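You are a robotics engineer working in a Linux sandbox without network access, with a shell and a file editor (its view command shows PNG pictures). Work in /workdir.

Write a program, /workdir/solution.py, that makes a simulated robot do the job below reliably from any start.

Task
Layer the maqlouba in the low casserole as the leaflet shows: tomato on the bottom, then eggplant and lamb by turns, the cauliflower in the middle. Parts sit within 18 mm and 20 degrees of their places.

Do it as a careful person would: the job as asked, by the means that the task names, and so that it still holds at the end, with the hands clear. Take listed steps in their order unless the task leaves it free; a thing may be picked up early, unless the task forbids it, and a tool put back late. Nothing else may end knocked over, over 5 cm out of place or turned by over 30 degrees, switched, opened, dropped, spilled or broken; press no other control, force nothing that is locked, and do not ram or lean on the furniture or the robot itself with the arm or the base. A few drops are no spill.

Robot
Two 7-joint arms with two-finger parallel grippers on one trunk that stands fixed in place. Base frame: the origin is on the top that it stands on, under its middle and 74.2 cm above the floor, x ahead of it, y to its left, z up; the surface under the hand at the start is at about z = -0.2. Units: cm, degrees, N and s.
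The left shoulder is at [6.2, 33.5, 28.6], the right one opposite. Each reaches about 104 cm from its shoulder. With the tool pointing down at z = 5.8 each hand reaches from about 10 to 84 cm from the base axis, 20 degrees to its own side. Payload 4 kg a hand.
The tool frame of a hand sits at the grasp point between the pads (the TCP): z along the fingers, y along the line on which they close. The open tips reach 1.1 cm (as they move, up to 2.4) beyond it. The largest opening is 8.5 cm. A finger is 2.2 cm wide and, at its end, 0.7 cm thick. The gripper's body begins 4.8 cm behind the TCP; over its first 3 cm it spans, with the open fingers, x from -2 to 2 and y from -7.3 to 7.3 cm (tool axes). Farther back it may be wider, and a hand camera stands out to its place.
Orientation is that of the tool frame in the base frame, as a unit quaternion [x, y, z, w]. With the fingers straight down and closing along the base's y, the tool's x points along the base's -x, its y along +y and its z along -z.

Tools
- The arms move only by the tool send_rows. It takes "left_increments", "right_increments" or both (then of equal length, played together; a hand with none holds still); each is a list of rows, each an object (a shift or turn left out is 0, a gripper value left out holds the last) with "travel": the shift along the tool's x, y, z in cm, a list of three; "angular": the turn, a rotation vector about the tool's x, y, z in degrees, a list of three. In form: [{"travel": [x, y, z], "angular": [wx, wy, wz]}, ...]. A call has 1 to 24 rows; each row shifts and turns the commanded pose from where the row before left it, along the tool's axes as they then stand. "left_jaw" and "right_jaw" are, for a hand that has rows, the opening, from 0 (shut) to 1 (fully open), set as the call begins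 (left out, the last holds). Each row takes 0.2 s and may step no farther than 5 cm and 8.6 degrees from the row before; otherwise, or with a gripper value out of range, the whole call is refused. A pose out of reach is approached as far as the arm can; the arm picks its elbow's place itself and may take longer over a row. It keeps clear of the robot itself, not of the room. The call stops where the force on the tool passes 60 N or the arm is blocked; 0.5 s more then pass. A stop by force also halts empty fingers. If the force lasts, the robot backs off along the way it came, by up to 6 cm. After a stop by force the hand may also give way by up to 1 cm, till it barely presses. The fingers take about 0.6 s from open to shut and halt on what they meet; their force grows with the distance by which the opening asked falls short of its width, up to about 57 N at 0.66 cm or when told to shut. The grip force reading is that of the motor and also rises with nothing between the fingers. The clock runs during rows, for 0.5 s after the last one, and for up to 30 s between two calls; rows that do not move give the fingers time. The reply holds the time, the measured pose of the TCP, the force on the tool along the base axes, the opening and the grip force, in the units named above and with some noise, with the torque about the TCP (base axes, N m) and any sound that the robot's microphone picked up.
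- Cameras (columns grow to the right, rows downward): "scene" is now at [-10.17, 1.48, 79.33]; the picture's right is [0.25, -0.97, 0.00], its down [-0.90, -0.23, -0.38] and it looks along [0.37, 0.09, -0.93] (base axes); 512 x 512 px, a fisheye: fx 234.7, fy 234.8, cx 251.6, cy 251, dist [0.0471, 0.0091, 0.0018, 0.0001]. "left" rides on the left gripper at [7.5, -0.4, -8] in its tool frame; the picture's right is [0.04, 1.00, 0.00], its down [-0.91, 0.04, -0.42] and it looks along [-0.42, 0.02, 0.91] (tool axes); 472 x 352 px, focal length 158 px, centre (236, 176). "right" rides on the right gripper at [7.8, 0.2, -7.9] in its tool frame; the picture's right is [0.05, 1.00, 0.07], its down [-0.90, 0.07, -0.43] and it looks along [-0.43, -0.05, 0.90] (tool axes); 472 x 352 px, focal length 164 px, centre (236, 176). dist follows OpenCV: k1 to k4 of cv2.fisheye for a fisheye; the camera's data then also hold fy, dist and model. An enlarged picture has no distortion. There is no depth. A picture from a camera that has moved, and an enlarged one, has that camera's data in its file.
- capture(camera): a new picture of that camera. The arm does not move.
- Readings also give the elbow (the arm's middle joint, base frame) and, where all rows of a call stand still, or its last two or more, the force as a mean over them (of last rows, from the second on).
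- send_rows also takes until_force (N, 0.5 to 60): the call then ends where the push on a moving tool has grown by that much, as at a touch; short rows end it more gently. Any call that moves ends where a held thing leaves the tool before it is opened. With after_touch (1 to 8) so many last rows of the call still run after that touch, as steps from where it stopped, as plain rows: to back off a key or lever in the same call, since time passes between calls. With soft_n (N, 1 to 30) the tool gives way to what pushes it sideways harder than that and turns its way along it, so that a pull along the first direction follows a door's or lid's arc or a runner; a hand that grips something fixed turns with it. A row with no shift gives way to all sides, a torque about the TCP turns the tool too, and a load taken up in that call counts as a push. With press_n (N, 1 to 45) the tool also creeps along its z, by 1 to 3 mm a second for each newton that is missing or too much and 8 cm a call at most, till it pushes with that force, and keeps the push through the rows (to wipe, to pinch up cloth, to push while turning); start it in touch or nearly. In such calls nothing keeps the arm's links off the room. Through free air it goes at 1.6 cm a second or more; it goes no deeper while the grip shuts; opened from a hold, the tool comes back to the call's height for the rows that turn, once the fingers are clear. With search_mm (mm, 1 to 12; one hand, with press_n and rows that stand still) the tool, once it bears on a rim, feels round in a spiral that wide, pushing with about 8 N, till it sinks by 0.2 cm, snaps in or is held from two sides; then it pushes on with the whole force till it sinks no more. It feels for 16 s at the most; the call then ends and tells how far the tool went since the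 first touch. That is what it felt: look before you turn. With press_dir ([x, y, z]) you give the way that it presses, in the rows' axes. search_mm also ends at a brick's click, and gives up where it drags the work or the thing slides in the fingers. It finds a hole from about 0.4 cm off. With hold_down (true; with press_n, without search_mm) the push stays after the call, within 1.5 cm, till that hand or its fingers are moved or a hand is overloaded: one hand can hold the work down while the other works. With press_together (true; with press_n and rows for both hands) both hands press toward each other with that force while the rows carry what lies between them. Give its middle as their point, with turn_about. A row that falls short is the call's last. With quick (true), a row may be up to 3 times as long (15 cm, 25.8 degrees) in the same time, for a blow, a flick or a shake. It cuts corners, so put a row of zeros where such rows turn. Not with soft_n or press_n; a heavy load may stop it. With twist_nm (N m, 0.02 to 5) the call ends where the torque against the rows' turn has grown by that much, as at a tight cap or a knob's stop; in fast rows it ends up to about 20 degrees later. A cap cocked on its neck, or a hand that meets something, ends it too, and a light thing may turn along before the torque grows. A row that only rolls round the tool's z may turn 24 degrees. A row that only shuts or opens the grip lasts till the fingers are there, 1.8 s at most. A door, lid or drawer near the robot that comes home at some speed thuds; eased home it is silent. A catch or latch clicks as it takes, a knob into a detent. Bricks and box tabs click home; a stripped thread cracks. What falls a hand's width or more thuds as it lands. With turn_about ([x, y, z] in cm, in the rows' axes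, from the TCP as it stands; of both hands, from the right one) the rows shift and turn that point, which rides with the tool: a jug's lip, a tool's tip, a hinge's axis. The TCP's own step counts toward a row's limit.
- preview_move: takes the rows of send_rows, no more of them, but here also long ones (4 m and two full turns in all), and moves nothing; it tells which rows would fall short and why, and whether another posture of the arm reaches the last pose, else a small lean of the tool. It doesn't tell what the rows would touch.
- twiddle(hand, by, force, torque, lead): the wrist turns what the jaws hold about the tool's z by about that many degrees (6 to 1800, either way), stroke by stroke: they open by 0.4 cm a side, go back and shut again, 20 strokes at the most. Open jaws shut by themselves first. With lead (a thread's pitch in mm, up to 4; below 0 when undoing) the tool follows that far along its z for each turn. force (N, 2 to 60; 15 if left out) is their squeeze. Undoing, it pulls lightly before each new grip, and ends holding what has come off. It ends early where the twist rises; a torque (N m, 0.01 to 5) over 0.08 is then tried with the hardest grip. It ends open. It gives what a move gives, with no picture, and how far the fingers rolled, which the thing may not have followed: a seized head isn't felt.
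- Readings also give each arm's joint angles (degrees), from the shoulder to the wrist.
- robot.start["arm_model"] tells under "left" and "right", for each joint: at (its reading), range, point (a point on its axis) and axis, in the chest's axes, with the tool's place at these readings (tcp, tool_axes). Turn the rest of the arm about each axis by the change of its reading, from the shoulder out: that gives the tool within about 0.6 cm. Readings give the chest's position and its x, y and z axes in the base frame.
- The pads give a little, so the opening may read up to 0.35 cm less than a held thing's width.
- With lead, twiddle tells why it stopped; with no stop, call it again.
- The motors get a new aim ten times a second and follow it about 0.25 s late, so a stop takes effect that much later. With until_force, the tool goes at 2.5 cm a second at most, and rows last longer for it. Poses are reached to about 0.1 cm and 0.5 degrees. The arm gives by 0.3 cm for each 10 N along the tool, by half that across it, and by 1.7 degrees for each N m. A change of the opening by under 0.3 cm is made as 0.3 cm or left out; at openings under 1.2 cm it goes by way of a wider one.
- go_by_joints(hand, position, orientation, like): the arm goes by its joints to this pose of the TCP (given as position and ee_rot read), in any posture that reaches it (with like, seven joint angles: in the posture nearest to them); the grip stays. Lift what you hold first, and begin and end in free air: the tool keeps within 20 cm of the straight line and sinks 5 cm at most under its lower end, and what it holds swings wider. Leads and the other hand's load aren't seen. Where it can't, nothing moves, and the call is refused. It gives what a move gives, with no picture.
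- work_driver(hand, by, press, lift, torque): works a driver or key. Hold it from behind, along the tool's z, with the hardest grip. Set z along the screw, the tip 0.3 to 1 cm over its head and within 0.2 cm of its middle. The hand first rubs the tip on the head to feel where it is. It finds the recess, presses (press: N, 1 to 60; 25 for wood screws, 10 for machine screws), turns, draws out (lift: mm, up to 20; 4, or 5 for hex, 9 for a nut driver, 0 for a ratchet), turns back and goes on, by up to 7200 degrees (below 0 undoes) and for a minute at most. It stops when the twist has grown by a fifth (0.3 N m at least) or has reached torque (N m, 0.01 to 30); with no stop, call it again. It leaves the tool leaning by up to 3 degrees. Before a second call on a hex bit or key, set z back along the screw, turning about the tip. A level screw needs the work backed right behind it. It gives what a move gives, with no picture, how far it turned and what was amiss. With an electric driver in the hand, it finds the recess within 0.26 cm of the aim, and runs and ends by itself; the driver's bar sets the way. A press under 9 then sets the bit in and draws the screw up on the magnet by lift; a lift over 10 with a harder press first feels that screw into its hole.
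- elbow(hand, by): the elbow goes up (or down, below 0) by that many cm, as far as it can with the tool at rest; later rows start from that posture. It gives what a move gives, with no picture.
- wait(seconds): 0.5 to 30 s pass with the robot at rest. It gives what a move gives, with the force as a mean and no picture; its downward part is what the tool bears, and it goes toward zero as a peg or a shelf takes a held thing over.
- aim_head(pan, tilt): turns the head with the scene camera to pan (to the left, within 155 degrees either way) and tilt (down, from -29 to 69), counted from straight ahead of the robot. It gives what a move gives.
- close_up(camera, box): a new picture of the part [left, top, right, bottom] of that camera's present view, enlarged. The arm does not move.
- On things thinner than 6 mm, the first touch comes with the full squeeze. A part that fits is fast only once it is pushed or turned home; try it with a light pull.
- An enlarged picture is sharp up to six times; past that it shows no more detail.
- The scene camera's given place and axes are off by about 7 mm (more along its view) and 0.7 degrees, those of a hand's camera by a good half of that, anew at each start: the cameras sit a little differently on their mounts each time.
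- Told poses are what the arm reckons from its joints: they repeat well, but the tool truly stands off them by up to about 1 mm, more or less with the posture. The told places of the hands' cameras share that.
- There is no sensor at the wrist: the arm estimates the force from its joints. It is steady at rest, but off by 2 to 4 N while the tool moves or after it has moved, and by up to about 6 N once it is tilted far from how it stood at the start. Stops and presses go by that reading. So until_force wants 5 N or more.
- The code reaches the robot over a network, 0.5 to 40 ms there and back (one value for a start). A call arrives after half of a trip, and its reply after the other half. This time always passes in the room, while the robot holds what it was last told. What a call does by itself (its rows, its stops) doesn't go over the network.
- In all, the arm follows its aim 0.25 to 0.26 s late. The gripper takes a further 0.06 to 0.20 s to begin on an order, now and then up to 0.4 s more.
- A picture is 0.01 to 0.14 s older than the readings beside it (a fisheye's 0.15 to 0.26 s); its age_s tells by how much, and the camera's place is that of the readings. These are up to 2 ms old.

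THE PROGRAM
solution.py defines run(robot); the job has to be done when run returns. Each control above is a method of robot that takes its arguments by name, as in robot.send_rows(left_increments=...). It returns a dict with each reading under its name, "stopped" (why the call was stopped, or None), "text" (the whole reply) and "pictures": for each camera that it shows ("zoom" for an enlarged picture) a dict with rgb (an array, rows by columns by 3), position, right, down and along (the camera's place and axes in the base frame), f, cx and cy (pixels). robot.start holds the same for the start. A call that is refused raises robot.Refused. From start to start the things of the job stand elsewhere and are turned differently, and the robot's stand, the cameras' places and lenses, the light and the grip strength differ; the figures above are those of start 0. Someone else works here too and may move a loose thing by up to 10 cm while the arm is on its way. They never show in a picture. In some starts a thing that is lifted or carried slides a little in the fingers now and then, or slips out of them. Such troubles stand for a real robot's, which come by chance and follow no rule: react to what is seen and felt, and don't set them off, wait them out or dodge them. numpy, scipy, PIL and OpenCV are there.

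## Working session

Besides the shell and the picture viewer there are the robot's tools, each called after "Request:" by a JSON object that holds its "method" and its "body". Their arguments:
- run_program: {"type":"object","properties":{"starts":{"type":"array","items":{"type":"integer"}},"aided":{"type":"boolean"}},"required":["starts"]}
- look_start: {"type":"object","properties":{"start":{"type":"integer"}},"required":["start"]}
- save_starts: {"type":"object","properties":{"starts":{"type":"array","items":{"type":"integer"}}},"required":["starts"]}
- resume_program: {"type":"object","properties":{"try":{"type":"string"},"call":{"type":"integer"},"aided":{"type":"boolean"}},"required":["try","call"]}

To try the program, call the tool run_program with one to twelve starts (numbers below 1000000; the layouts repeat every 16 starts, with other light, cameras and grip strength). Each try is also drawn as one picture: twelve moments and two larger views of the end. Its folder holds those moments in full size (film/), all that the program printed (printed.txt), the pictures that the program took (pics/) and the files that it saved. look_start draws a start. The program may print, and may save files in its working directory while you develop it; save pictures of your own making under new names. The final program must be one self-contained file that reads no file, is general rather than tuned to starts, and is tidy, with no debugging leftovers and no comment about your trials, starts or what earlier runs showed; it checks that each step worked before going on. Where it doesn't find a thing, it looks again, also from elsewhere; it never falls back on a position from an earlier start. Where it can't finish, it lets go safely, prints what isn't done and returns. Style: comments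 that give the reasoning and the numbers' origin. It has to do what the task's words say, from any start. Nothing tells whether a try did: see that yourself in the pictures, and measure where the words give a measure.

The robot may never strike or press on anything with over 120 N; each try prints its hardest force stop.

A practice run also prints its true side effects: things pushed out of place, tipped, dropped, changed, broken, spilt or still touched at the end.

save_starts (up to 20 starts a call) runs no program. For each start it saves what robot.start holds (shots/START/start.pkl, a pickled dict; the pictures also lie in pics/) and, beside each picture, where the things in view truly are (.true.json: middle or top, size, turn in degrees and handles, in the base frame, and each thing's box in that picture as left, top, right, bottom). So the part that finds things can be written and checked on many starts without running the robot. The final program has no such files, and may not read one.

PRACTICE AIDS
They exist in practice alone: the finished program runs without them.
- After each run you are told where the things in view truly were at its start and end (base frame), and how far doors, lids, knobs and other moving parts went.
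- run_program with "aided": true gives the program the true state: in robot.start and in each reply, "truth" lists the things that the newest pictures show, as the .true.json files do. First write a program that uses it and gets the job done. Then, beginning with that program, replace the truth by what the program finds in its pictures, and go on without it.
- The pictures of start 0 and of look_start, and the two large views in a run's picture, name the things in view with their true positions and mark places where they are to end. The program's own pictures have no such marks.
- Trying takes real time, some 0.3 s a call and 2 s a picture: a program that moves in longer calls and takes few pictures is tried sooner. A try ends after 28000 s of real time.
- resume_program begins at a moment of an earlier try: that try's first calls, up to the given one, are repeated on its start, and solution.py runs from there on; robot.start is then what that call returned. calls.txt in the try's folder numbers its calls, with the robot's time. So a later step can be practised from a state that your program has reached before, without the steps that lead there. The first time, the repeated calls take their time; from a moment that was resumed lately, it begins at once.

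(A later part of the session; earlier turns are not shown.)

View /workdir/v/x.png

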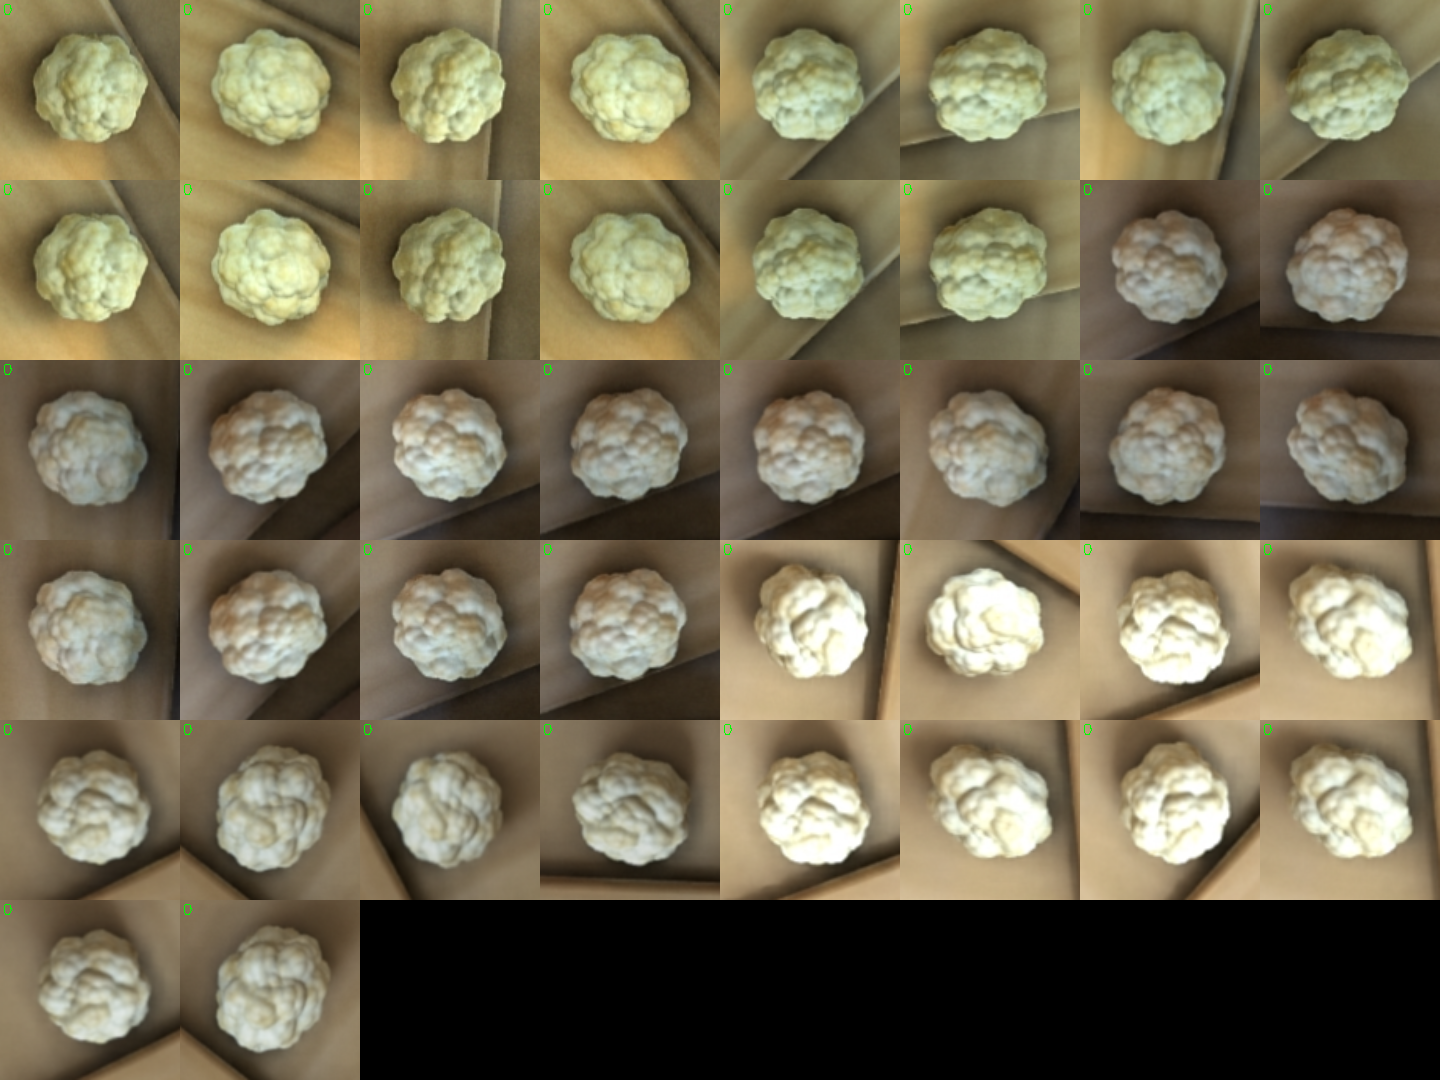

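```bash
cd /workdir && ls && wc -l src/* dev/*.py && cat build.sh && cat src/a_head.py src/b_arm.py
```

```text
build.sh
dev
montage.py
pics
runs
shots
solution.py
src
start0
v
   211 src/a_head.py
   195 src/b_arm.py
   335 src/c_world.py
   160 src/d_see.py
   268 src/e_pieces.py
   163 src/f_plan.py
   406 src/g_job.py
    64 dev/base.py
    29 dev/col.py
    62 dev/collect1.py
    87 dev/collect2.py
   102 dev/collect3.py
     6 dev/ed.py
    16 dev/hand.py
    17 dev/layouts.py
    18 dev/leaf.py
    42 dev/load.py
    14 dev/prep.py
    49 dev/spot1.py
    27 dev/sum.py
    30 dev/t_cal.py
    47 dev/t_face.py
    35 dev/t_fit.py
    19 dev/t_hand.py
    26 dev/t_lamb.py
    23 dev/t_ov.py
    15 dev/t_pot.py
    23 dev/t_prof.py
    51 dev/t_shape.py
    20 dev/t_tune.py
    72 dev/trace.py
    34 dev/x_drop.py
  2666 total
#!/bin/bash
cd /workdir; cat src/[a-g]_*.py > solution.py; [ "$1" = final ] || cat dev/trace.py >> solution.py; python3 -c "import ast;ast.parse(open('solution.py').read())"; wc -l solution.py
"""Layer the maqlouba in the low casserole, in the order and pattern of the leaflet.

The head camera finds the casserole, the leaflet and the food. Each hand camera is then
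calibrated on the casserole's rim. Piece by piece, a hand looks from two sides, fits the piece's
shape, picks the grasp with most room, grips softly, checks how the piece sits in the fingers
and where the casserole stands, lays the piece down and looks whether it lies in its place.

Lengths are in cm, angles in degrees and forces in N, in the base frame unless stated otherwise.
"""
from contextlib import suppress
from dataclasses import dataclass, field, replace
from functools import lru_cache
from itertools import combinations, product

import cv2
import numpy as np
from scipy import ndimage
from scipy.optimize import least_squares
from scipy.spatial.transform import Rotation

# --------------------------------------------------------------------------------------------
# The things. Casserole and food share one scale, which is measured on the rim; these are their
# sizes at scale 1.
# --------------------------------------------------------------------------------------------
RIM_RADIUS = 12.75
RIM_WIDTH = 0.58
POT_HEIGHT = 8.43
POT_DEPTH = 8.05
HANDLE_REACH = 15.9        # from the casserole's axis
HANDLE_HALF_WIDTH = 4.2
SIZES = {'tomato': (5.51, 5.51, 1.23), 'eggplant': (5.93, 5.93, 1.54),
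         'lamb': (4.88, 3.90, 3.19), 'cauliflower': (4.32, 4.32, 3.33)}
# A slice's side as (height, radius), in shares of its thickness and its diameter.
SLICE_PROFILES = {'tomato': ((-0.5, 0.485), (0, 0.5), (0.4, 0.495)),
                  'eggplant': ((-0.5, 0.47), (0, 0.495), (0.5, 0.482))}
# A lamb chunk is the hull of balls at these points, fitted to its outlines from all sides. Its
# lumps tell which face it lies on.
LAMB_BALL_RADIUS = 0.64
LAMB_BALLS = ((-1.78, -0.62, -0.75), (-1.32, -1.08, -1.07), (-1.56, -1.03, 0.66),
              (-1.70, 0.95, -1.06), (-1.76, 0.71, -1.02), (-1.54, 1.26, 0.53), (-1.17, 1.15, 0.98),
              (1.57, -0.97, -0.20), (1.19, -1.15, -1.02), (1.32, -1.17, 0.67), (0.78, -1.15, 0.83),
              (1.80, 0.94, -0.43), (1.29, 1.28, -1.01), (1.30, 1.07, 0.97))
# The turns that put it on each of its six faces, the right one first.
LAMB_RESTS = ((0, 0, 0), (-80, 0, 0), (90, 0, 0), (180, 0, 0), (0, 90, 0), (0, -90, 0))
BOARD_THICKNESS = 1.25
LEAFLET_WIDTH, LEAFLET_LENGTH = 42.0, 29.7      # an A3 sheet
LEAFLET_LEAN, LEAFLET_DEPTH = 27.0, 19.3        # it leans back on a stand of this depth

# The leaflet's steps 2 to 6: the kind, its distance from the middle as a share of the rim's
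# radius, and its bearings from the far handle, as measured in the drawing "from above".
STEPS = (('tomato', 0.0, (0,)),
         ('tomato', 0.546, (30, 90, 150, 210, 270, 330)),
         ('eggplant', 0.513, (0, 120, 240)),
         ('lamb', 0.476, (60, 180, 300)),
         ('cauliflower', 0.0, (0,)))

UP = np.array([0.0, 0.0, 1.0])
FINGERS_DOWN = np.diag([1.0, -1.0, -1.0])       # tool axes with the camera toward +x


class Setback(Exception):
    """A step didn't work; the job can go on after another look."""


class NoPath(Setback):
    """A pose can't be reached from here; the arm hasn't moved."""


# --------------------------------------------------------------------------------------------
# Geometry
# --------------------------------------------------------------------------------------------
def norm(v):
    return np.linalg.norm(v, axis=-1)


def unit(v):
    return v / (norm(v)[..., None] + 1e-12)


def dot(a, b):
    return np.sum(a * b, axis=-1)


def wrap(angle, period=360.0):
    return (angle + period / 2) % period - period / 2


def heading(angle):
    """Level unit vectors with the given bearings."""
    angle = np.radians(angle)
    return np.stack([np.cos(angle), np.sin(angle), np.zeros_like(angle)], axis=-1)


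def bearing(v):
    return np.degrees(np.arctan2(v[..., 1], v[..., 0]))


def angle_between(a, b):
    return np.degrees(np.arctan2(norm(np.cross(a, b)), dot(a, b)))


def angle_about(axis, a, b):
    """The signed angle from a to b, both at right angles to the axis."""
    return np.degrees(np.arctan2(dot(axis, np.cross(a, b)), dot(a, b)))


def turn(vector):
    """Rotation matrices from rotation vectors."""
    vector = np.array(vector, float)
    matrices = Rotation.from_rotvec(vector.reshape(-1, 3), degrees=True).as_matrix()
    return matrices.reshape(vector.shape + (3,))


def turn_vector(matrix):
    return Rotation.from_matrix(matrix).as_rotvec(degrees=True)


def turn_about(axis, angle):
    return turn(np.asarray(angle, float)[..., None] * axis)


def swing(a, b):
    """The shortest rotation vector that takes direction a to direction b."""
    return unit(np.cross(a, b)) * angle_between(a, b)[..., None]


def grid(*ranges):
    """Every combination of the given values, as one flat array for each range."""
    return [values.ravel() for values in np.meshgrid(*ranges, indexing='ij')]


def around(span, step):
    return np.arange(-round(span / step), round(span / step) + 1) * step


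def circle(centre, radius, count=36):
    return (np.asarray(centre)[..., None, :]
            + np.asarray(radius)[..., None, None] * heading(np.linspace(0, 360, count + 1)))


def polyline(corners, count):
    return np.concatenate([np.linspace(a, b, count, endpoint=False)
                           for a, b in zip(corners, corners[1:])] + [corners[-1:]])


def crossing(starts, directions):
    """The point nearest to some lines."""
    across = np.array([np.eye(3) - np.outer(each, each) for each in unit(directions)])
    return np.linalg.solve(across.sum(axis=0), np.einsum('nij,nj->i', across, starts))


def level_distance(a, b):
    return norm((a - b)[..., :2])


def at_height(point, height):
    return point * [1, 1, 0] + np.asarray(height)[..., None] * UP


@dataclass
class View:
    """A picture with its camera; the columns of `axes` are right, down and along."""
    rgb: np.ndarray
    position: np.ndarray
    axes: np.ndarray
    focal: float
    centre: np.ndarray
    fisheye: np.ndarray = None

    @classmethod
    def of(cls, picture):
        axes = np.column_stack([picture[name] for name in ('right', 'down', 'along')])
        return cls(np.asarray(picture['rgb']), np.array(picture['position'], float), axes,
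                   picture['f'], np.array([picture['cx'], picture['cy']]) - 0.5,
                   picture['dist'] if picture.get('model') == 'fisheye' else None)

    def corrected(self, error):
        """The same view with the camera shifted (error[:3]) and turned (error[3:]) in its axes."""
        return replace(self, position=self.position + self.axes @ error[:3],
                       axes=self.axes @ turn(error[3:]))

    def project(self, points):
        local = (points - self.position) @ self.axes
        if self.fisheye is None:
            return self.centre + self.focal * local[..., :2] / np.maximum(local[..., 2:], 0.1)
        angle = np.arctan2(norm(local[..., :2]), local[..., 2])
        angle = angle * np.polyval([*self.fisheye[::-1], 1.0], angle ** 2)
        return self.centre + self.focal * unit(local[..., :2]) * angle[..., None]

    def on_level(self, pixels, height):
        """Where the rays through pixels of an undistorted picture meet a level plane."""
        rays = (pixels - self.centre) / self.focal @ self.axes[:, :2].T + self.axes[:, 2]
        return self.position + rays * (height - self.position[2]) / rays[..., 2:]

    def shows(self, points):
        pixels = self.project(points)
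        return np.all((pixels >= 1) & (pixels <= np.array(self.rgb.shape[1::-1]) - 2), axis=-1)

    def sample(self, image, points):
        """The image's values where a two-dimensional array of points appears."""
        return cv2.remap(image, self.project(points).astype(np.float32), None, cv2.INTER_LINEAR,
                         borderMode=cv2.BORDER_REPLICATE)

    def box_round(self, points):
        size = np.array(self.rgb.shape[1::-1])
        pixels = self.project(points)
        low = np.clip(pixels.min(axis=0), 0, size - 40)
        high = np.clip(pixels.max(axis=0), low + 40, size)
        return [int(value) for value in (*low, *high)]


# --------------------------------------------------------------------------------------------
# The arms
# --------------------------------------------------------------------------------------------
FULL_OPENING = 8.5
PAD_HALF_WIDTH = 1.1
TOUCH_FORCE = 6.0       # just over the 2 to 4 N by which the force estimate errs in motion
HOLDING_FORCE = 3.0     # ample for pieces that weigh under 1 N
IDLE_FORCE = 0.7        # empty jaws at rest read up to 0.3 N


def tip_reach(opening):
    """How far the fingertips stand beyond the TCP: they swing on 5.7 cm links, from 1.1 cm when
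    open to 2.4 cm when shut."""
    return np.sqrt(5.7 ** 2 - (opening / 2 - 0.6) ** 2) - 3.28


class Arm:
    """One arm with its gripper and camera. A pose is a position and a matrix of tool axes."""

    def __init__(self, robot, side):
        self.robot, self.side = robot, side
        start = robot.start
        model = start['arm_model'][side]
        joints = np.array(model['point']) + start['chest position']
        self.shoulder = np.array([*joints[0, :2], joints[1, 2]])
        self.upper_arm = norm(joints[3] - joints[1])
        self.forearm = norm(joints[5] - joints[3])
        self.hand = norm(np.array(model['tcp']) - model['point'][5])
        # The arms are mirror images: joints 1, 3, 5 and 7 count in opposite senses.
        self.sense = np.sign(model['axis'][0][2])
        self.readings = start
        self.position, self.axes = self.measured_pose()     # the commanded pose
        # The camera in the tool frame, and the error of that mounting once it is known.
        view = View.of(start['pictures'][side])
        self.mount = replace(view, position=(view.position - self.position) @ self.axes,
                             axes=self.axes.T @ view.axes)
        self.camera_error = np.zeros(6)
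        self.held = None        # the piece between the fingers, in the tool frame
        self.held_width = 0.0

    def read(self, name):
        return np.array(self.readings[f'{self.side}_{name}'], float)

    @property
    def opening(self):
        return float(self.read('gripper_width'))

    @property
    def grip_force(self):
        return float(self.read('finger_force'))

    def measured_pose(self):
        return self.read('position'), Rotation.from_quat(self.read('ee_rot')).as_matrix()

    def posture(self, position, axes):
        """Wrist, elbow and the angles of joints 5 to 7 with the elbow straight above the line
        from shoulder to wrist, which is near what the arm picks itself."""
        along = axes[..., 2]
        wrist = position - self.hand * along
        span = norm(wrist - self.shoulder)[..., None]
        toward = (wrist - self.shoulder) / span
        hinge = unit(np.cross(UP, toward))
        ahead = (self.upper_arm ** 2 + span ** 2 - self.forearm ** 2) / (2 * span)
        rise = np.sqrt(np.maximum(self.upper_arm ** 2 - ahead ** 2, 0))
        elbow = self.shoulder + ahead * toward + rise * np.cross(toward, hinge)
        forearm = unit(wrist - elbow)
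        wrist_hinge = unit(np.cross(forearm, along))
        return (wrist, elbow, angle_about(forearm, hinge, wrist_hinge),
                angle_between(forearm, along), angle_about(along, -axes[..., 1], wrist_hinge))

    def to_polar(self, position, axes, roll_near=None):
        """A pose as the wrist's distance and bearing from the shoulder's axis, the TCP's height,
        and the tool's lean (two numbers) and roll as seen along that bearing. Straight lines in
        these numbers go round the arm's own foot and keep joint 7 away from its stop."""
        offset = position - self.hand * axes[:, 2] - self.shoulder
        local = turn_about(UP, -bearing(offset)) @ axes
        lean = swing(-UP, local[:, 2])
        if roll_near is None:
            roll_near = self.posture(position, axes)[4]
        roll = roll_near + wrap(bearing(turn(-lean) @ local[:, 0]) - roll_near)
        return np.array([norm(offset[:2]), bearing(offset), position[2], *lean[:2], roll])

    def from_polar(self, polar):
        distance, direction, height, lean_x, lean_y, roll = np.moveaxis(polar, -1, 0)
        lean = turn(np.stack([lean_x, lean_y, np.zeros_like(roll)], axis=-1))
        axes = turn_about(UP, direction) @ lean @ turn_about(UP, roll) @ FINGERS_DOWN
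        position = (self.shoulder + distance[..., None] * heading(direction)
                    + self.hand * axes[..., 2])
        position[..., 2] = height
        return position, axes

    def polar(self):
        return self.to_polar(self.position, self.axes, self.sense * self.read('joint angles')[6])

    def rows(self, poses):
        position, axes = self.position, self.axes
        rows = []
        for next_position, next_axes in poses:
            rows.append({'travel': ((next_position - position) @ axes).tolist(),
                         'angular': turn_vector(axes.T @ next_axes).tolist()})
            position, axes = next_position, next_axes
        return rows

    def follow(self, poses, opening=None, **options):
        """Go through the poses, one a row; return why the arm stopped early, or None."""
        if opening is not None:
            options[f'{self.side}_jaw'] = float(np.clip(opening / FULL_OPENING, 0, 1))
        for first in range(0, len(poses), 24):
            part = poses[first:first + 24]
            self.readings = self.robot.send_rows(
                **{f'{self.side}_increments': self.rows(part)}, **options)
            position, axes = self.measured_pose()
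            stopped = self.readings['stopped']
            if not stopped and norm(position - part[-1][0]) > 1.0:
                stopped = 'the arm fell short'
            self.position, self.axes = (position, axes) if stopped else part[-1]
            if stopped:
                return stopped
        return None

    def line(self, position, axes=None, step=2.0):
        """Poses along a straight line from the commanded pose, at most `step` and 6 degrees
        apart."""
        shift = position - self.position
        twist = np.zeros(3) if axes is None else turn_vector(self.axes.T @ axes)
        count = int(max(norm(shift) / step, norm(twist) / 6.0)) + 1
        return [(self.position + share * shift, self.axes @ turn(share * twist))
                for share in np.arange(1, count + 1) / count]

    def curve(self, corners, step=3.0):
        """Poses through corners in polar form, at most `step` and 7 degrees apart. The first and
        last rows are short, so that a held piece isn't jerked and pictures after it are sharp."""
        dense = np.concatenate([np.linspace(a, b, 60) for a, b in zip(corners, corners[1:])])
        position, axes = self.from_polar(dense)
        twist = norm(turn_vector(np.swapaxes(axes[:-1], 1, 2) @ axes[1:]))
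        rows = np.cumsum([0, *np.maximum(norm(np.diff(position, axis=0)) / step, twist / 7.0)])
        lengths = np.array([0.3, 0.6, *[1.0] * max(int(rows[-1]), 0), 0.6, 0.3, 0.1, 0.0])
        marks = np.cumsum(lengths) / lengths.sum() * rows[-1]
        polar = np.column_stack([np.interp(marks, rows, column) for column in dense.T])
        return list(zip(*self.from_polar(polar)))

    def go(self, poses, opening=None):
        stopped = self.follow(poses, opening)
        if stopped:
            raise Setback(stopped)

    def feel_way_to(self, position):
        """Go slowly until something is touched; return how far is left to go. Rows of 0.2 cm
        let the force overshoot by only a few newtons. The force estimate can fake a touch, so
        only one that comes again at the same spot counts."""
        left = np.inf
        while self.follow(self.line(position, step=0.2), until_force=TOUCH_FORCE):
            before, left = left, norm(position - self.position)
            if left < 0.3 or left > before - 0.5:
                return left
        return 0.0

    def set_jaws(self, opening):
        self.follow([(self.position, self.axes)], opening)

    def squeeze(self, opening):
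        """Set the jaws and return their force at rest. They may overshoot and correct themselves
        for a second or two, and the motor's force means nothing while they do."""
        self.set_jaws(opening)
        for _ in range(4):
            width, force = self.opening, self.grip_force
            self.readings = self.robot.wait(seconds=0.5)
            if abs(self.opening - width) < 0.04 and abs(self.grip_force - force) < 1.5:
                break
        return self.grip_force

    def grip(self, width, step, tries):
        """Close by `step` under a width, and by more such steps while the force is low. The jaws
        make no move under 0.3 cm and overshoot on long ones, so each step has a short run-up."""
        for opening in width - step * np.arange(1, tries + 1):
            self.set_jaws(opening + 0.5)
            if self.squeeze(opening) > HOLDING_FORCE:
                break

    def raise_elbow(self):
        """The elbow drifts sideways over many moves; poses are planned with it on top."""
        if norm(self.read('elbow') - self.posture(self.position, self.axes)[1]) > 8:
            self.readings = self.robot.elbow(hand=self.side, by=20)

    def told_view(self, points=None):
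        """A picture, enlarged on the points if any are given, with the camera as it is told."""
        if points is None:
            return View.of(self.robot.capture(camera=self.side)['pictures'][self.side])
        box = self.mount.box_round((points - self.position) @ self.axes)
        return View.of(self.robot.close_up(camera=self.side, box=box)['pictures']['zoom'])

    def view(self, points=None):
        return self.told_view(points).corrected(self.camera_error)
```

```bash
cd /workdir && cat src/c_world.py src/d_see.py
```

```text
# --------------------------------------------------------------------------------------------
# What is known of the table, and how much room a pose has on it
# --------------------------------------------------------------------------------------------
BLOCKED = 100.0         # costs from here on mean that a pose can't be used


@dataclass(eq=False)
class Piece:
    """A piece of food. Its axes run along its length, its width and its thickness."""
    kind: str
    scale: float
    centre: np.ndarray
    axes: np.ndarray = field(default_factory=lambda: np.eye(3))
    measured: bool = False      # whether its pose comes from close views
    score: float = 1.0          # how well its outline was seen
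    tone: np.ndarray = None     # its brightness and colour
    fallen: bool = False        # whether it came to lie here by slipping from the fingers
    ledge: np.ndarray = None    # the way from its middle to a board's edge, if one is near

    @property
    def size(self):
        return self.scale * np.array(SIZES[self.kind])

    @property
    def tilt(self):
        return angle_between(self.axes[:, 2], UP)

    def extent(self, directions):
        """How far it reaches from its middle along level or upright directions, or nearly so."""
        along = np.abs(directions @ self.axes) * self.size / 2
        return norm(along[..., :2]) + along[..., 2]

    def moved(self, shift, axes):
        return replace(self, centre=shift + axes @ self.centre, axes=axes @ self.axes)

    def distance(self, points):
        local = np.abs((points - self.centre) @ self.axes)
        half = self.size / 2
        if self.kind != 'lamb':
            sideways = norm(local[..., :2]) - half[0]
        elif self.measured:
            sideways = np.max(local[..., :2] - half[:2], axis=-1)
        else:
            sideways = norm(local[..., :2]) - 1.1 * half[0]     # its turn isn't known
        # Heights are known better than outlines, so room above counts fourfold.
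        over = local[..., 2] - half[2]
        return prism_distance(sideways, np.maximum(over, 4 * over))


@dataclass
class Pot:
    rim: np.ndarray         # the middle of the rim
    scale: float
    far_handle: float       # its bearing

    @property
    def table(self):
        return self.rim[2] - POT_HEIGHT * self.scale

    @property
    def floor(self):
        return self.rim - POT_DEPTH * self.scale * UP

    def holds(self, point):
        return level_distance(point, self.rim) < RIM_RADIUS * self.scale

    def places(self):
        """The pieces as they are to lie, each with the number of its step."""
        places = []
        for step, (kind, share, bearings) in enumerate(STEPS):
            height = SIZES[kind][2] / 2 + (kind != 'tomato') * SIZES['tomato'][2]
            for outward in self.far_handle + np.array(bearings, float):
                offset = self.scale * (share * RIM_RADIUS * heading(outward) + height * UP)
                places.append((step, Piece(kind, self.scale, self.floor + offset,
                                           turn_about(UP, outward - 90), measured=True)))
        return places

    def distance(self, points, solid=True):
        local = np.abs((points - self.rim) @ turn_about(UP, self.far_handle)) / self.scale
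        over = (points[..., 2] - self.rim[2]) / self.scale
        outside = norm(local[..., :2]) - RIM_RADIUS
        wall = outside if solid else np.maximum(outside, -outside - RIM_WIDTH)
        handle = np.maximum(local[..., 0] - HANDLE_REACH, local[..., 1] - HANDLE_HALF_WIDTH)
        # The handles lie within 2.5 cm under the rim.
        handle = prism_distance(np.maximum(handle, -outside), np.maximum(over, -over - 2.5))
        return self.scale * np.minimum(prism_distance(wall, over), handle)


@dataclass
class Leaflet:
    foot: np.ndarray        # the middle of its lower edge
    backward: float         # the bearing in which it leans

    def local(self, points):
        """Coordinates backward, to the left and upward from the foot."""
        return (points - self.foot) @ turn_about(UP, self.backward)

    def on_sheet(self, right, up):
        lean = np.radians(LEAFLET_LEAN)
        local = np.stack([up * np.sin(lean), -right, up * np.cos(lean)], axis=-1)
        return self.foot + local @ turn_about(UP, self.backward).T

    def distance(self, points):
        back, left, up = np.moveaxis(self.local(points), -1, 0)
        lean = np.radians(LEAFLET_LEAN)
        wedge = np.maximum.reduce([up * np.sin(lean) - back * np.cos(lean), back - LEAFLET_DEPTH,
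                                   up - LEAFLET_LENGTH * np.cos(lean)])
        return prism_distance(wedge, np.abs(left) - LEAFLET_WIDTH / 2)


def prism_distance(a, b):
    """The signed distance from a solid, given those along two directions at right angles."""
    return np.hypot(np.maximum(a, 0), np.maximum(b, 0)) + np.minimum(np.maximum(a, b), 0)


def tightness(value, least, ample):
    """A cost that is 0 for an ample value, 1 for the least acceptable one, and blocks beyond."""
    shortfall = np.maximum((ample - value) / (ample - least), 0)
    return shortfall ** 2 * np.where(shortfall > 1, BLOCKED, 1)


def hand_balls(arm, opening):
    """The hand as balls (x, y, z, radius) in the tool frame, measured on pictures of it."""
    half, tip = opening / 2, tip_reach(opening)
    pad = [(x, half + y, tip - back, 0) for x in (-1.1, 0, 1.1) for y in (0, 0.7)
           for back in (0, 1.2, 2.5)]
    backing = [(x, half + 1.3, tip - back, 0) for x in (-0.7, 0.7) for back in (0.6, 1.6, 2.8)]
    knuckle = [(x, half + 0.9, tip - 4.5, 0.8) for x in (-0.7, 0.7)]
    link = [ball for x in (-0.4, 0.4)
            for ball in np.linspace((x, half + 2.4, tip - 5.0, 0.7), (x, 6.1, -8.2, 0.7), 5)]
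    body = [(0, 2, -6.8, 2), (0, 2, -8.6, 2.2), (2.7, 2.7, -10, 0), (-5.3, 1.6, -8.4, 0),
            (-5.3, 1.6, -12, 0), (6.3, 3, -15, 1.7)]
    side = np.array([*pad, *backing, *knuckle, *link, *body])
    wrist = [(0, 0, -z, 4.2) for z in (13, 17, 21, 25)] + [(0, 0, -arm.hand, 5.5)]
    camera = [(*(arm.mount.position - 1.7 * arm.mount.axes[:, 2]), 2.1)]
    return np.vstack([side, side * [1, -1, 1, 1], wrist, camera])


def segment_distance(points, a, b):
    share = np.clip(dot(points - a, b - a) / dot(b - a, b - a), 0, 1)
    return norm(points - a - share[..., None] * (b - a))


class World:
    """The things on the table as last seen, and the choice of poses and paths among them."""

    def __init__(self, arms, pot, leaflet):
        self.arms, self.pot, self.leaflet = arms, pot, leaflet
        self.outside = []       # pieces outside the casserole, sure and unsure ones
        self.inside = []        # pieces in the casserole, in their places or not
        self.clearings = []     # flat, free spots from which pieces were taken
        self.failed = []        # (arm, position, axes) of poses at which something went wrong
        # Walls aren't looked for. The leaflet stands square to the table, and the stretch to its
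        # left and right in which things have been seen is taken as free.
        self.free = [0.0, 0.0]
        for arm in arms:
            self.note_free(arm.shoulder, 8.0)

    def note_free(self, point, radius=0.0):
        left = self.leaflet.local(point)[1]
        self.free = [min(self.free[0], left - radius), max(self.free[1], left + radius)]

    def depth_in_free(self, points):
        back, left, _ = np.moveaxis(self.leaflet.local(points), -1, 0)
        return np.minimum.reduce([left - self.free[0], self.free[1] - left,
                                  LEAFLET_DEPTH - 5 - back])

    def other(self, arm):
        return self.arms[1 - self.arms.index(arm)]

    def travel_height(self, arm):
        """The TCP's least height on the way: what hangs under it clears the rim by 2 cm."""
        return self.pot.rim[2] + (3.5 if arm.held is None else 5.5)

    def frame_distance(self, points):
        """From the robot's fixed parts: the mast with its foot and plate, and the arms' columns."""
        from_mast, height = norm(points[..., :2]), points[..., 2]
        parts = [from_mast - 2.5, prism_distance(from_mast - 4.8, height - 10),
                 prism_distance(from_mast - 7.0, np.abs(height - 13) - 3)]
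        parts += [segment_distance(points, at_height(arm.shoulder, 0), arm.shoulder)
                  - np.interp(height, (15, 24), (4.8, 7)) for arm in self.arms]
        return np.minimum.reduce(parts)

    def sight_clearance(self, point, cameras):
        """How far the lines of sight to a point pass from the big things that could hide it."""
        lines = point + np.linspace(0.03, 0.8, 25)[:, None] * (cameras - point)[..., None, :]
        return np.minimum.reduce([self.frame_distance(lines), self.leaflet.distance(lines),
                                  self.pot.distance(lines, solid=False)]).min(axis=-1)

    @staticmethod
    def strain(arm, position, axes):
        """The cost of poses for the joints. The elbow's range lets the wrist be 24.3 to 73.5 cm
        from the shoulder; near a stop or with a straight wrist the elbow would swing out."""
        wrist, _, twist, bend, roll = arm.posture(position, axes)
        span = norm(wrist - arm.shoulder)
        return (tightness(span, 26.5, 31) + tightness(span, 72.5, 67)
                + tightness(level_distance(wrist, arm.shoulder), 14, 20)
                + tightness(np.abs(twist), 100, 60) + tightness(bend, 113, 100)
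                + 0.5 * tightness(bend, 5, 15) + tightness(np.abs(roll), 160, 95))

    def cost(self, arm, position, axes, opening, held=None, target=None, passing=False):
        """The cost of each of many poses. The fingers may carry `held` (given in the tool frame);
        `target` is no obstacle. A hand that is only passing stays out of the casserole and
        farther from things."""
        total = self.strain(arm, position, axes)
        usable = passing | (total < BLOCKED)
        position, axes = position[usable], axes[usable]
        balls = hand_balls(arm, opening)
        if held is not None:
            edge = heading(np.arange(0.0, 360, 45)) * (held.size - held.size[2]) / 2
            balls = np.vstack([balls, np.column_stack(
                [held.centre + edge @ held.axes.T, np.full(8, held.size[2] / 2)])])
        points = position[:, None] + balls[:, :3] @ np.swapaxes(axes, 1, 2)
        wrist, elbow = arm.posture(position, axes)[:2]
        forearm = np.stack([wrist + share * (elbow - wrist) for share in (0.25, 0.5)], axis=1)
        points = np.concatenate([points, forearm], axis=1)
        radii = np.append(balls[:, 3], [4.5, 4.5])
        # Only fingertips at work may go lower than the boards' tops.
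        at_work = np.append(balls[:, 2] > -2.0, [False, False]) & (not passing)
        height = points[..., 2] - self.pot.table

        def gap(distances):
            return np.min(distances - radii, axis=1)

        other = self.other(arm)
        joints = [other.position, *other.posture(other.position, other.axes)[:2], other.shoulder]
        robot = [segment_distance(points, a, b) - radius
                 for a, b, radius in zip(joints, joints[1:], (10, 7, 7))]
        extra = 1.0 if passing else 0.0
        cost = (tightness(gap(self.pot.distance(points, passing)), 0.3 + extra, 1.3 + 2 * extra)
                + 2 * tightness(gap(self.leaflet.distance(points)), 1.2, 4.0)
                + tightness(gap(np.minimum.reduce([*robot, self.frame_distance(points)])), 1.5, 4.5)
                + tightness(gap(height + np.where(at_work, 1.0, -BOARD_THICKNESS)), 0.8, 1.1))
        for piece in self.outside + self.inside:
            near = norm(position - piece.centre) < 20
            if piece is not target and near.any() and (piece.measured or piece.score > SURE_SPOT):
                least, ample = (-0.15, 0.6) if piece.measured else (-0.5, 1.3)
                cost[near] += tightness(gap(piece.distance(points[near])),
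                                        least + extra, ample + extra)
        # A wall may stand a hand's width beyond the outermost piece, and a sill or shelf may
        # jut from it, so the wrist should rather not lean out.
        room = gap(self.depth_in_free(points) + np.interp(height, (12, 18), (5, 1)))
        total[usable] += cost + (np.minimum(room, 0) / 2.5) ** 2
        return total

    def distrust(self, arm, position, axes):
        """A cost for poses like those that failed, so that the next try is a different one."""
        cost = np.zeros(len(position))
        for failed_arm, failed_position, failed_axes in self.failed:
            if failed_arm is arm:
                alike = dot(axes[:, :, 1], failed_axes[:, 1])
                cost += ((level_distance(position, failed_position) < 3)
                         * (2 * alike ** 4 + 0.5 * np.maximum(alike, 0)))
        return cost

    def route(self, arm, position, axes):
        """The cheapest of some paths to a pose: direct, or higher, nearer or farther round."""
        start, goal = arm.polar(), arm.to_polar(position, axes)
        paths = [[start, goal]]
        for inward, height in zip(*grid((0, 7, 15, -7), (0, 16, 22, 33))):
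            bends = np.array([0.9 * start + 0.1 * goal, 0.1 * start + 0.9 * goal])
            bends[:, 0] -= inward
            bends[:, 2] = max(height, start[2], goal[2])
            paths.append([start, *bends, goal])
        passable = []
        for corners in paths:
            poses = arm.curve(corners)
            costs = self.cost(arm, *map(np.array, zip(*poses)),
                              FULL_OPENING if arm.held is None else arm.opening, arm.held,
                              passing=True)
            worse = costs.max() - max(costs[0], costs[-1])
            if worse < 0.2 and costs.max() < BLOCKED:
                return poses
            if worse < BLOCKED / 3:
                passable.append((costs.sum() + 0.05 * len(poses), poses))
        if not passable:
            raise NoPath('no path is free')
        return min(passable, key=lambda path: path[0])[1]

    def viewpoints(self, arm, point, height, unlike=()):
        """A few poses, best first, that put the camera about `height` over a point and a little
        beside it, far from the camera places `unlike`."""
        level = bearing(point - arm.shoulder)
        roll, lean, offset, side = grid(around(120, 30), (-45, -30, -15, 0, 15, 30),
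                                        (6, 9, 13), np.arange(0, 360, 30))
        axes = (turn_about(heading(level + 90), lean) @ turn_about(UP, level + roll)
                @ FINGERS_DOWN)
        camera = point + height * UP + offset[:, None] * heading(level + side)
        position = camera - axes @ arm.mount.position
        # The fingertips come into the picture 35 degrees from the tool's z, and the picture ends
        # 22 degrees on the other side; the point needs some 12 degrees of room round it.
        sight = np.einsum('ni,nij->nj', point - camera, axes)
        toward_fingers = np.degrees(np.arctan2(-sight[:, 0], sight[:, 2]))
        sideways = np.degrees(np.arctan2(np.abs(sight[:, 1]), sight[:, 2]))
        cost = (tightness(toward_fingers, 25, 16) + tightness(toward_fingers, -8, 6)
                + tightness(sideways, 38, 25))
        for earlier in unlike:
            cost += tightness(norm(camera - earlier), 0.35 * height, 0.75 * height)
        keep = cost < BLOCKED
        cost = (0.5 * cost + (lean / 60) ** 2 + (offset / 30) ** 2)[keep]
        position, axes = position[keep], axes[keep]
        cost += (self.cost(arm, position, axes, FULL_OPENING, passing=True)
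                 + np.minimum(self.sight_clearance(point, camera[keep]) - 2.5, 0) ** 2 / 2
                 + np.abs(arm.posture(position, axes)[4] - arm.polar()[5]) / 300
                 + self.distrust(arm, position, axes))
        return [(position[i], axes[i]) for i in np.argsort(cost)[:6] if cost[i] < BLOCKED]

    def over_pot(self, arm, roll, rim):
        """A pose in whose tool frame the rim's middle lies at `rim`."""
        level = bearing(self.pot.rim - arm.shoulder)
        lean = around(45, 5.0)
        axes = (turn_about(heading(level + 90), lean) @ turn_about(UP, level + roll)
                @ FINGERS_DOWN)
        position = self.pot.rim - axes @ rim
        cost = self.cost(arm, position, axes, FULL_OPENING, passing=True) + (lean / 40) ** 2
        if cost.min() >= BLOCKED:
            raise NoPath("the hand can't look down on the casserole")
        return position[np.argmin(cost)], axes[np.argmin(cost)]

    def resting_pose(self, arm, point):
        """A roomy pose that leaves the casserole and a point to the other arm; of nearly equal
        ones, that in which the arm is already."""
        distance, direction, roll = grid((19, 24, 30), around(90, 10), (-45, 0, 45))
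        level = np.zeros_like(roll)
        position, axes = arm.from_polar(
            np.column_stack([distance, direction, level + 24, level, level, roll]))
        apart = np.minimum(*(segment_distance(*(at_height(each, 0) for each in
                                                (position, work, self.other(arm).shoulder)))
                             for work in (self.pot.rim, point)))
        cost = (self.cost(arm, position, axes, FULL_OPENING, passing=True)
                + (np.minimum(apart - 38, 0) / 10) ** 2 + (np.abs(direction) + np.abs(roll)) / 500
                + self.distrust(arm, position, axes) + 0.5 * (norm(position - arm.position) > 1))
        return position[np.argmin(cost)], axes[np.argmin(cost)]


# --------------------------------------------------------------------------------------------
# Seeing: things are found by laying their outlines on the edges in pictures
# --------------------------------------------------------------------------------------------
RIM_SEEN = 0.25     # the rim's support is about 0.6 in full view; other things reach 0.15


def tones(rgb):
    """Log brightness and the log ratios red/green and green/blue. Shade and exposure shift only
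    the first; the added 12 keeps the grain of dark parts small."""
    red, green, blue = np.moveaxis(np.log(rgb.astype(np.float32) + 12), -1, 0)
    return np.stack([(red + green + blue) / 3, red - green, green - blue], axis=-1)


def edge_field(rgb, blur, faint=0.12):
    """Edges as complex numbers whose angle is twice that of the edge's normal. Their size is 1/2
    for a step in tone of `faint` and at most 1, so a whole faint outline beats part of a strong
    one, and grain averages out. Colour counts double, since shadows hardly change it."""
    image = cv2.GaussianBlur(tones(rgb) * np.float32([1, 2, 2]), (0, 0), blur)
    down, right = np.gradient(image, axis=(0, 1))
    steps = ((right + 1j * down) * 2.5 * np.hypot(blur, 1)) ** 2
    peak = ndimage.maximum_filter(np.abs(steps).sum(axis=-1), 2 * int(blur + 1) + 1)
    return (steps.sum(axis=-1) / (peak + faint ** 2)).astype(np.complex64)


def fine_pattern(edges):
    """A view's details of 0.1 to 0.5 cm, such as seeds, at one contrast in glare and shade."""
    def blur(image, length):
        return cv2.GaussianBlur(image, (0, 0), length * edges.pixels_per_cm)

    brightness = tones(edges.view.rgb)[..., 0]
    details = blur(brightness, 0.06) - blur(brightness, 0.2)
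    return details / np.sqrt(blur(details ** 2, 0.4) + 1e-5)


class Edges:
    """The edges in a view, smoothed by `blur` (in cm at the distance of `point`)."""

    def __init__(self, view, point, blur):
        self.view = view
        self.pixels_per_cm = view.focal / norm(point - view.position)
        self.field = edge_field(view.rgb, max(blur * self.pixels_per_cm, 0.7))
        self.field[[0, -1]] = self.field[:, [0, -1]] = 0

    def project(self, line):
        """The middles and normals of the stretches of a line, in the picture."""
        pixels = self.view.project(line)
        return ((pixels[..., 1:, :] + pixels[..., :-1, :]) / 2,
                unit(np.diff(pixels, axis=-2))[..., ::-1] * [1, -1])

    def strength(self, pixels, normals, order=0):
        found = ndimage.map_coordinates(self.field, [pixels[..., 1], pixels[..., 0]], order=order)
        return (found * (normals[..., 0] - 1j * normals[..., 1]) ** 2).real

    def support(self, lines):
        """From about 0 to 1: how well each of many lines lies on edges."""
        return self.strength(*self.project(lines)).mean(axis=-1)

    def snap(self, line, reach):
        """For each stretch of a line: the best edge within `reach`, its normal and strength."""
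        pixels, normals = self.project(line)
        shares = np.linspace(-1, 1, 41)
        across = pixels[:, None] + shares[:, None] * normals[:, None] * reach * self.pixels_per_cm
        strength = self.strength(across, normals[:, None], order=1)
        # Nearer edges are preferred; the mean over the peak places the edge between pixels.
        best = np.argmax(strength * (1 - 0.4 * shares ** 2), axis=1)
        peak = np.maximum(strength[np.arange(len(best)), best], 0)
        close = np.abs(shares - shares[best, None]) * reach * self.pixels_per_cm < 2
        weights = close * (np.maximum(strength - 0.6 * peak[:, None], 0) + 1e-9)
        found = np.einsum('ij,ijk->ik', weights, across) / weights.sum(axis=1)[:, None]
        return found, normals, peak


def softened(misfit):
    """Squared, this grows only with the logarithm beyond 1, so that stray edges count little."""
    return np.sign(misfit) * np.sqrt(np.log1p(misfit ** 2))


def find_rim(view, pot, span, scale_span):
    """The casserole within `span` of a guess, at the guess's height, and how well it matches.
    First the rim is sought as one blurred ring, then by its outer and inner edge."""
    for blur, step, widths in ((0.3, 0.5, (0.5,)), (0.05, 0.1, (0, 1))):
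        edges = Edges(view, pot.rim, blur)
        x, y, growth = grid(around(span, step), around(span, step),
                            around(scale_span, step / RIM_RADIUS))
        rims, scales = pot.rim + np.column_stack([x, y, 0 * x]), pot.scale + growth
        support = np.mean([edges.support(circle(rims, scales * (RIM_RADIUS - share * RIM_WIDTH)))
                           for share in widths], axis=0)
        pot = replace(pot, rim=rims[np.argmax(support)], scale=scales[np.argmax(support)])
        span, scale_span = 0.8, min(scale_span, 0.05)
    return pot, support.max()


def stands_still(view, pot):
    """Whether the part of the rim that a view from close by shows is where it was."""
    edges = Edges(view, pot.rim, 0.05)
    x, y = grid(around(1.5, 0.15), around(1.5, 0.15))
    rims = pot.rim + np.column_stack([x, y, 0 * x])
    support = np.mean([edges.support(circle(rims, pot.scale * radius, 90))
                       for radius in (RIM_RADIUS, RIM_RADIUS - RIM_WIDTH)], axis=0)
    return support.max() > RIM_SEEN / 2 and norm(rims[np.argmax(support)] - pot.rim) < 0.5


def find_far_handle(views, pot, roughly):
    """The bearing of the handle that lies within 90 degrees of `roughly`."""
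    # Each handle is a U of 0.8 cm wire, 1 cm under the rim; these are its outer and inner edge.
    shapes = [polyline(np.array([(12.8, half, -1), (far - 1, half, -1), (far, half - 1, -1),
                                 (far, 0, -1), (far, 1 - half, -1), (far - 1, -half, -1),
                                 (12.8, -half, -1)]), 4) * [side, side, 1]
              for far, half in ((HANDLE_REACH, HANDLE_HALF_WIDTH),
                                (HANDLE_REACH - 0.8, HANDLE_HALF_WIDTH - 0.8)) for side in (1, -1)]
    bearings = roughly + around(90, 0.25)
    lines = pot.rim + pot.scale * np.einsum('bij,skj->bski', turn_about(UP, bearings), shapes)
    support = sum(Edges(view, pot.rim, 0.08).support(lines).mean(axis=1) for view in views)
    return bearings[np.argmax(ndimage.gaussian_filter1d(support, 2))]


def find_leaflet(view, pot):
    """The leaflet, which stands somewhere behind the casserole, and how well it matches."""
    corners = np.array([(-0.5, 0), (-0.5, 1), (0.5, 1), (0.5, 0), (-0.5, 0)])
    sheet = Leaflet(np.zeros(3), 0.0).on_sheet(
        *polyline(corners * [LEAFLET_WIDTH, LEAFLET_LENGTH], 10).T)
    backward, back, left = grid(around(70, 2), np.arange(12, 28, 0.6), around(12, 0.6))
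    axes = turn_about(UP, backward)
    feet = [*pot.rim[:2], pot.table] + back[:, None] * axes[..., 0] + left[:, None] * axes[..., 1]
    support = Edges(view, pot.rim, 0.4).support(feet[:, None] + sheet @ np.swapaxes(axes, 1, 2))
    return Leaflet(feet[np.argmax(support)], backward[np.argmax(support)]), support.max()


def fit_rim(views, pot, height_doubt, camera_doubt):
    """Fit the rim, and with it the error of the camera's mounting, to views from one hand.

    The doubts say by how much the rim's height and the mounting (cm and degrees) may be off.
    """
    marks = []
    for view in views:
        seen, support = find_rim(view, pot, 12, 0.08)
        if support < RIM_SEEN:
            raise Setback("the casserole's rim isn't seen")
        edges = Edges(view, seen.rim, 0.04)
        for radius in (RIM_RADIUS, RIM_RADIUS - RIM_WIDTH):
            pixels, _, strength = edges.snap(circle(seen.rim, seen.scale * radius, 90), 0.25)
            marks.append((view, radius, pixels, strength))

    def misfit(values):
        error, rim, scale = values[:6], values[6:9], values[9]
        parts = [error / camera_doubt, [(rim[2] - pot.rim[2]) / height_doubt]]
        for view, radius, pixels, strength in marks:
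            hits = view.corrected(error).on_level(pixels, rim[2])
            parts.append(softened((norm(hits - rim) - scale * radius) / 0.05) * strength)
        return np.concatenate(parts)

    fit = least_squares(misfit, [*np.zeros(6), *seen.rim, pot.scale])
    # Edges lie about 0.03 cm from a good fit, which is a misfit of 0.4.
    if np.median(np.abs(fit.fun[7:]).reshape(len(views), -1), axis=1).max() > 0.95:
        raise Setback("the views of the casserole don't agree")
    error, pot = fit.x[:6], replace(pot, rim=fit.x[6:9], scale=fit.x[9])
    pot.far_handle = find_far_handle([view.corrected(error) for view in views], pot, pot.far_handle)
    return pot, error
```

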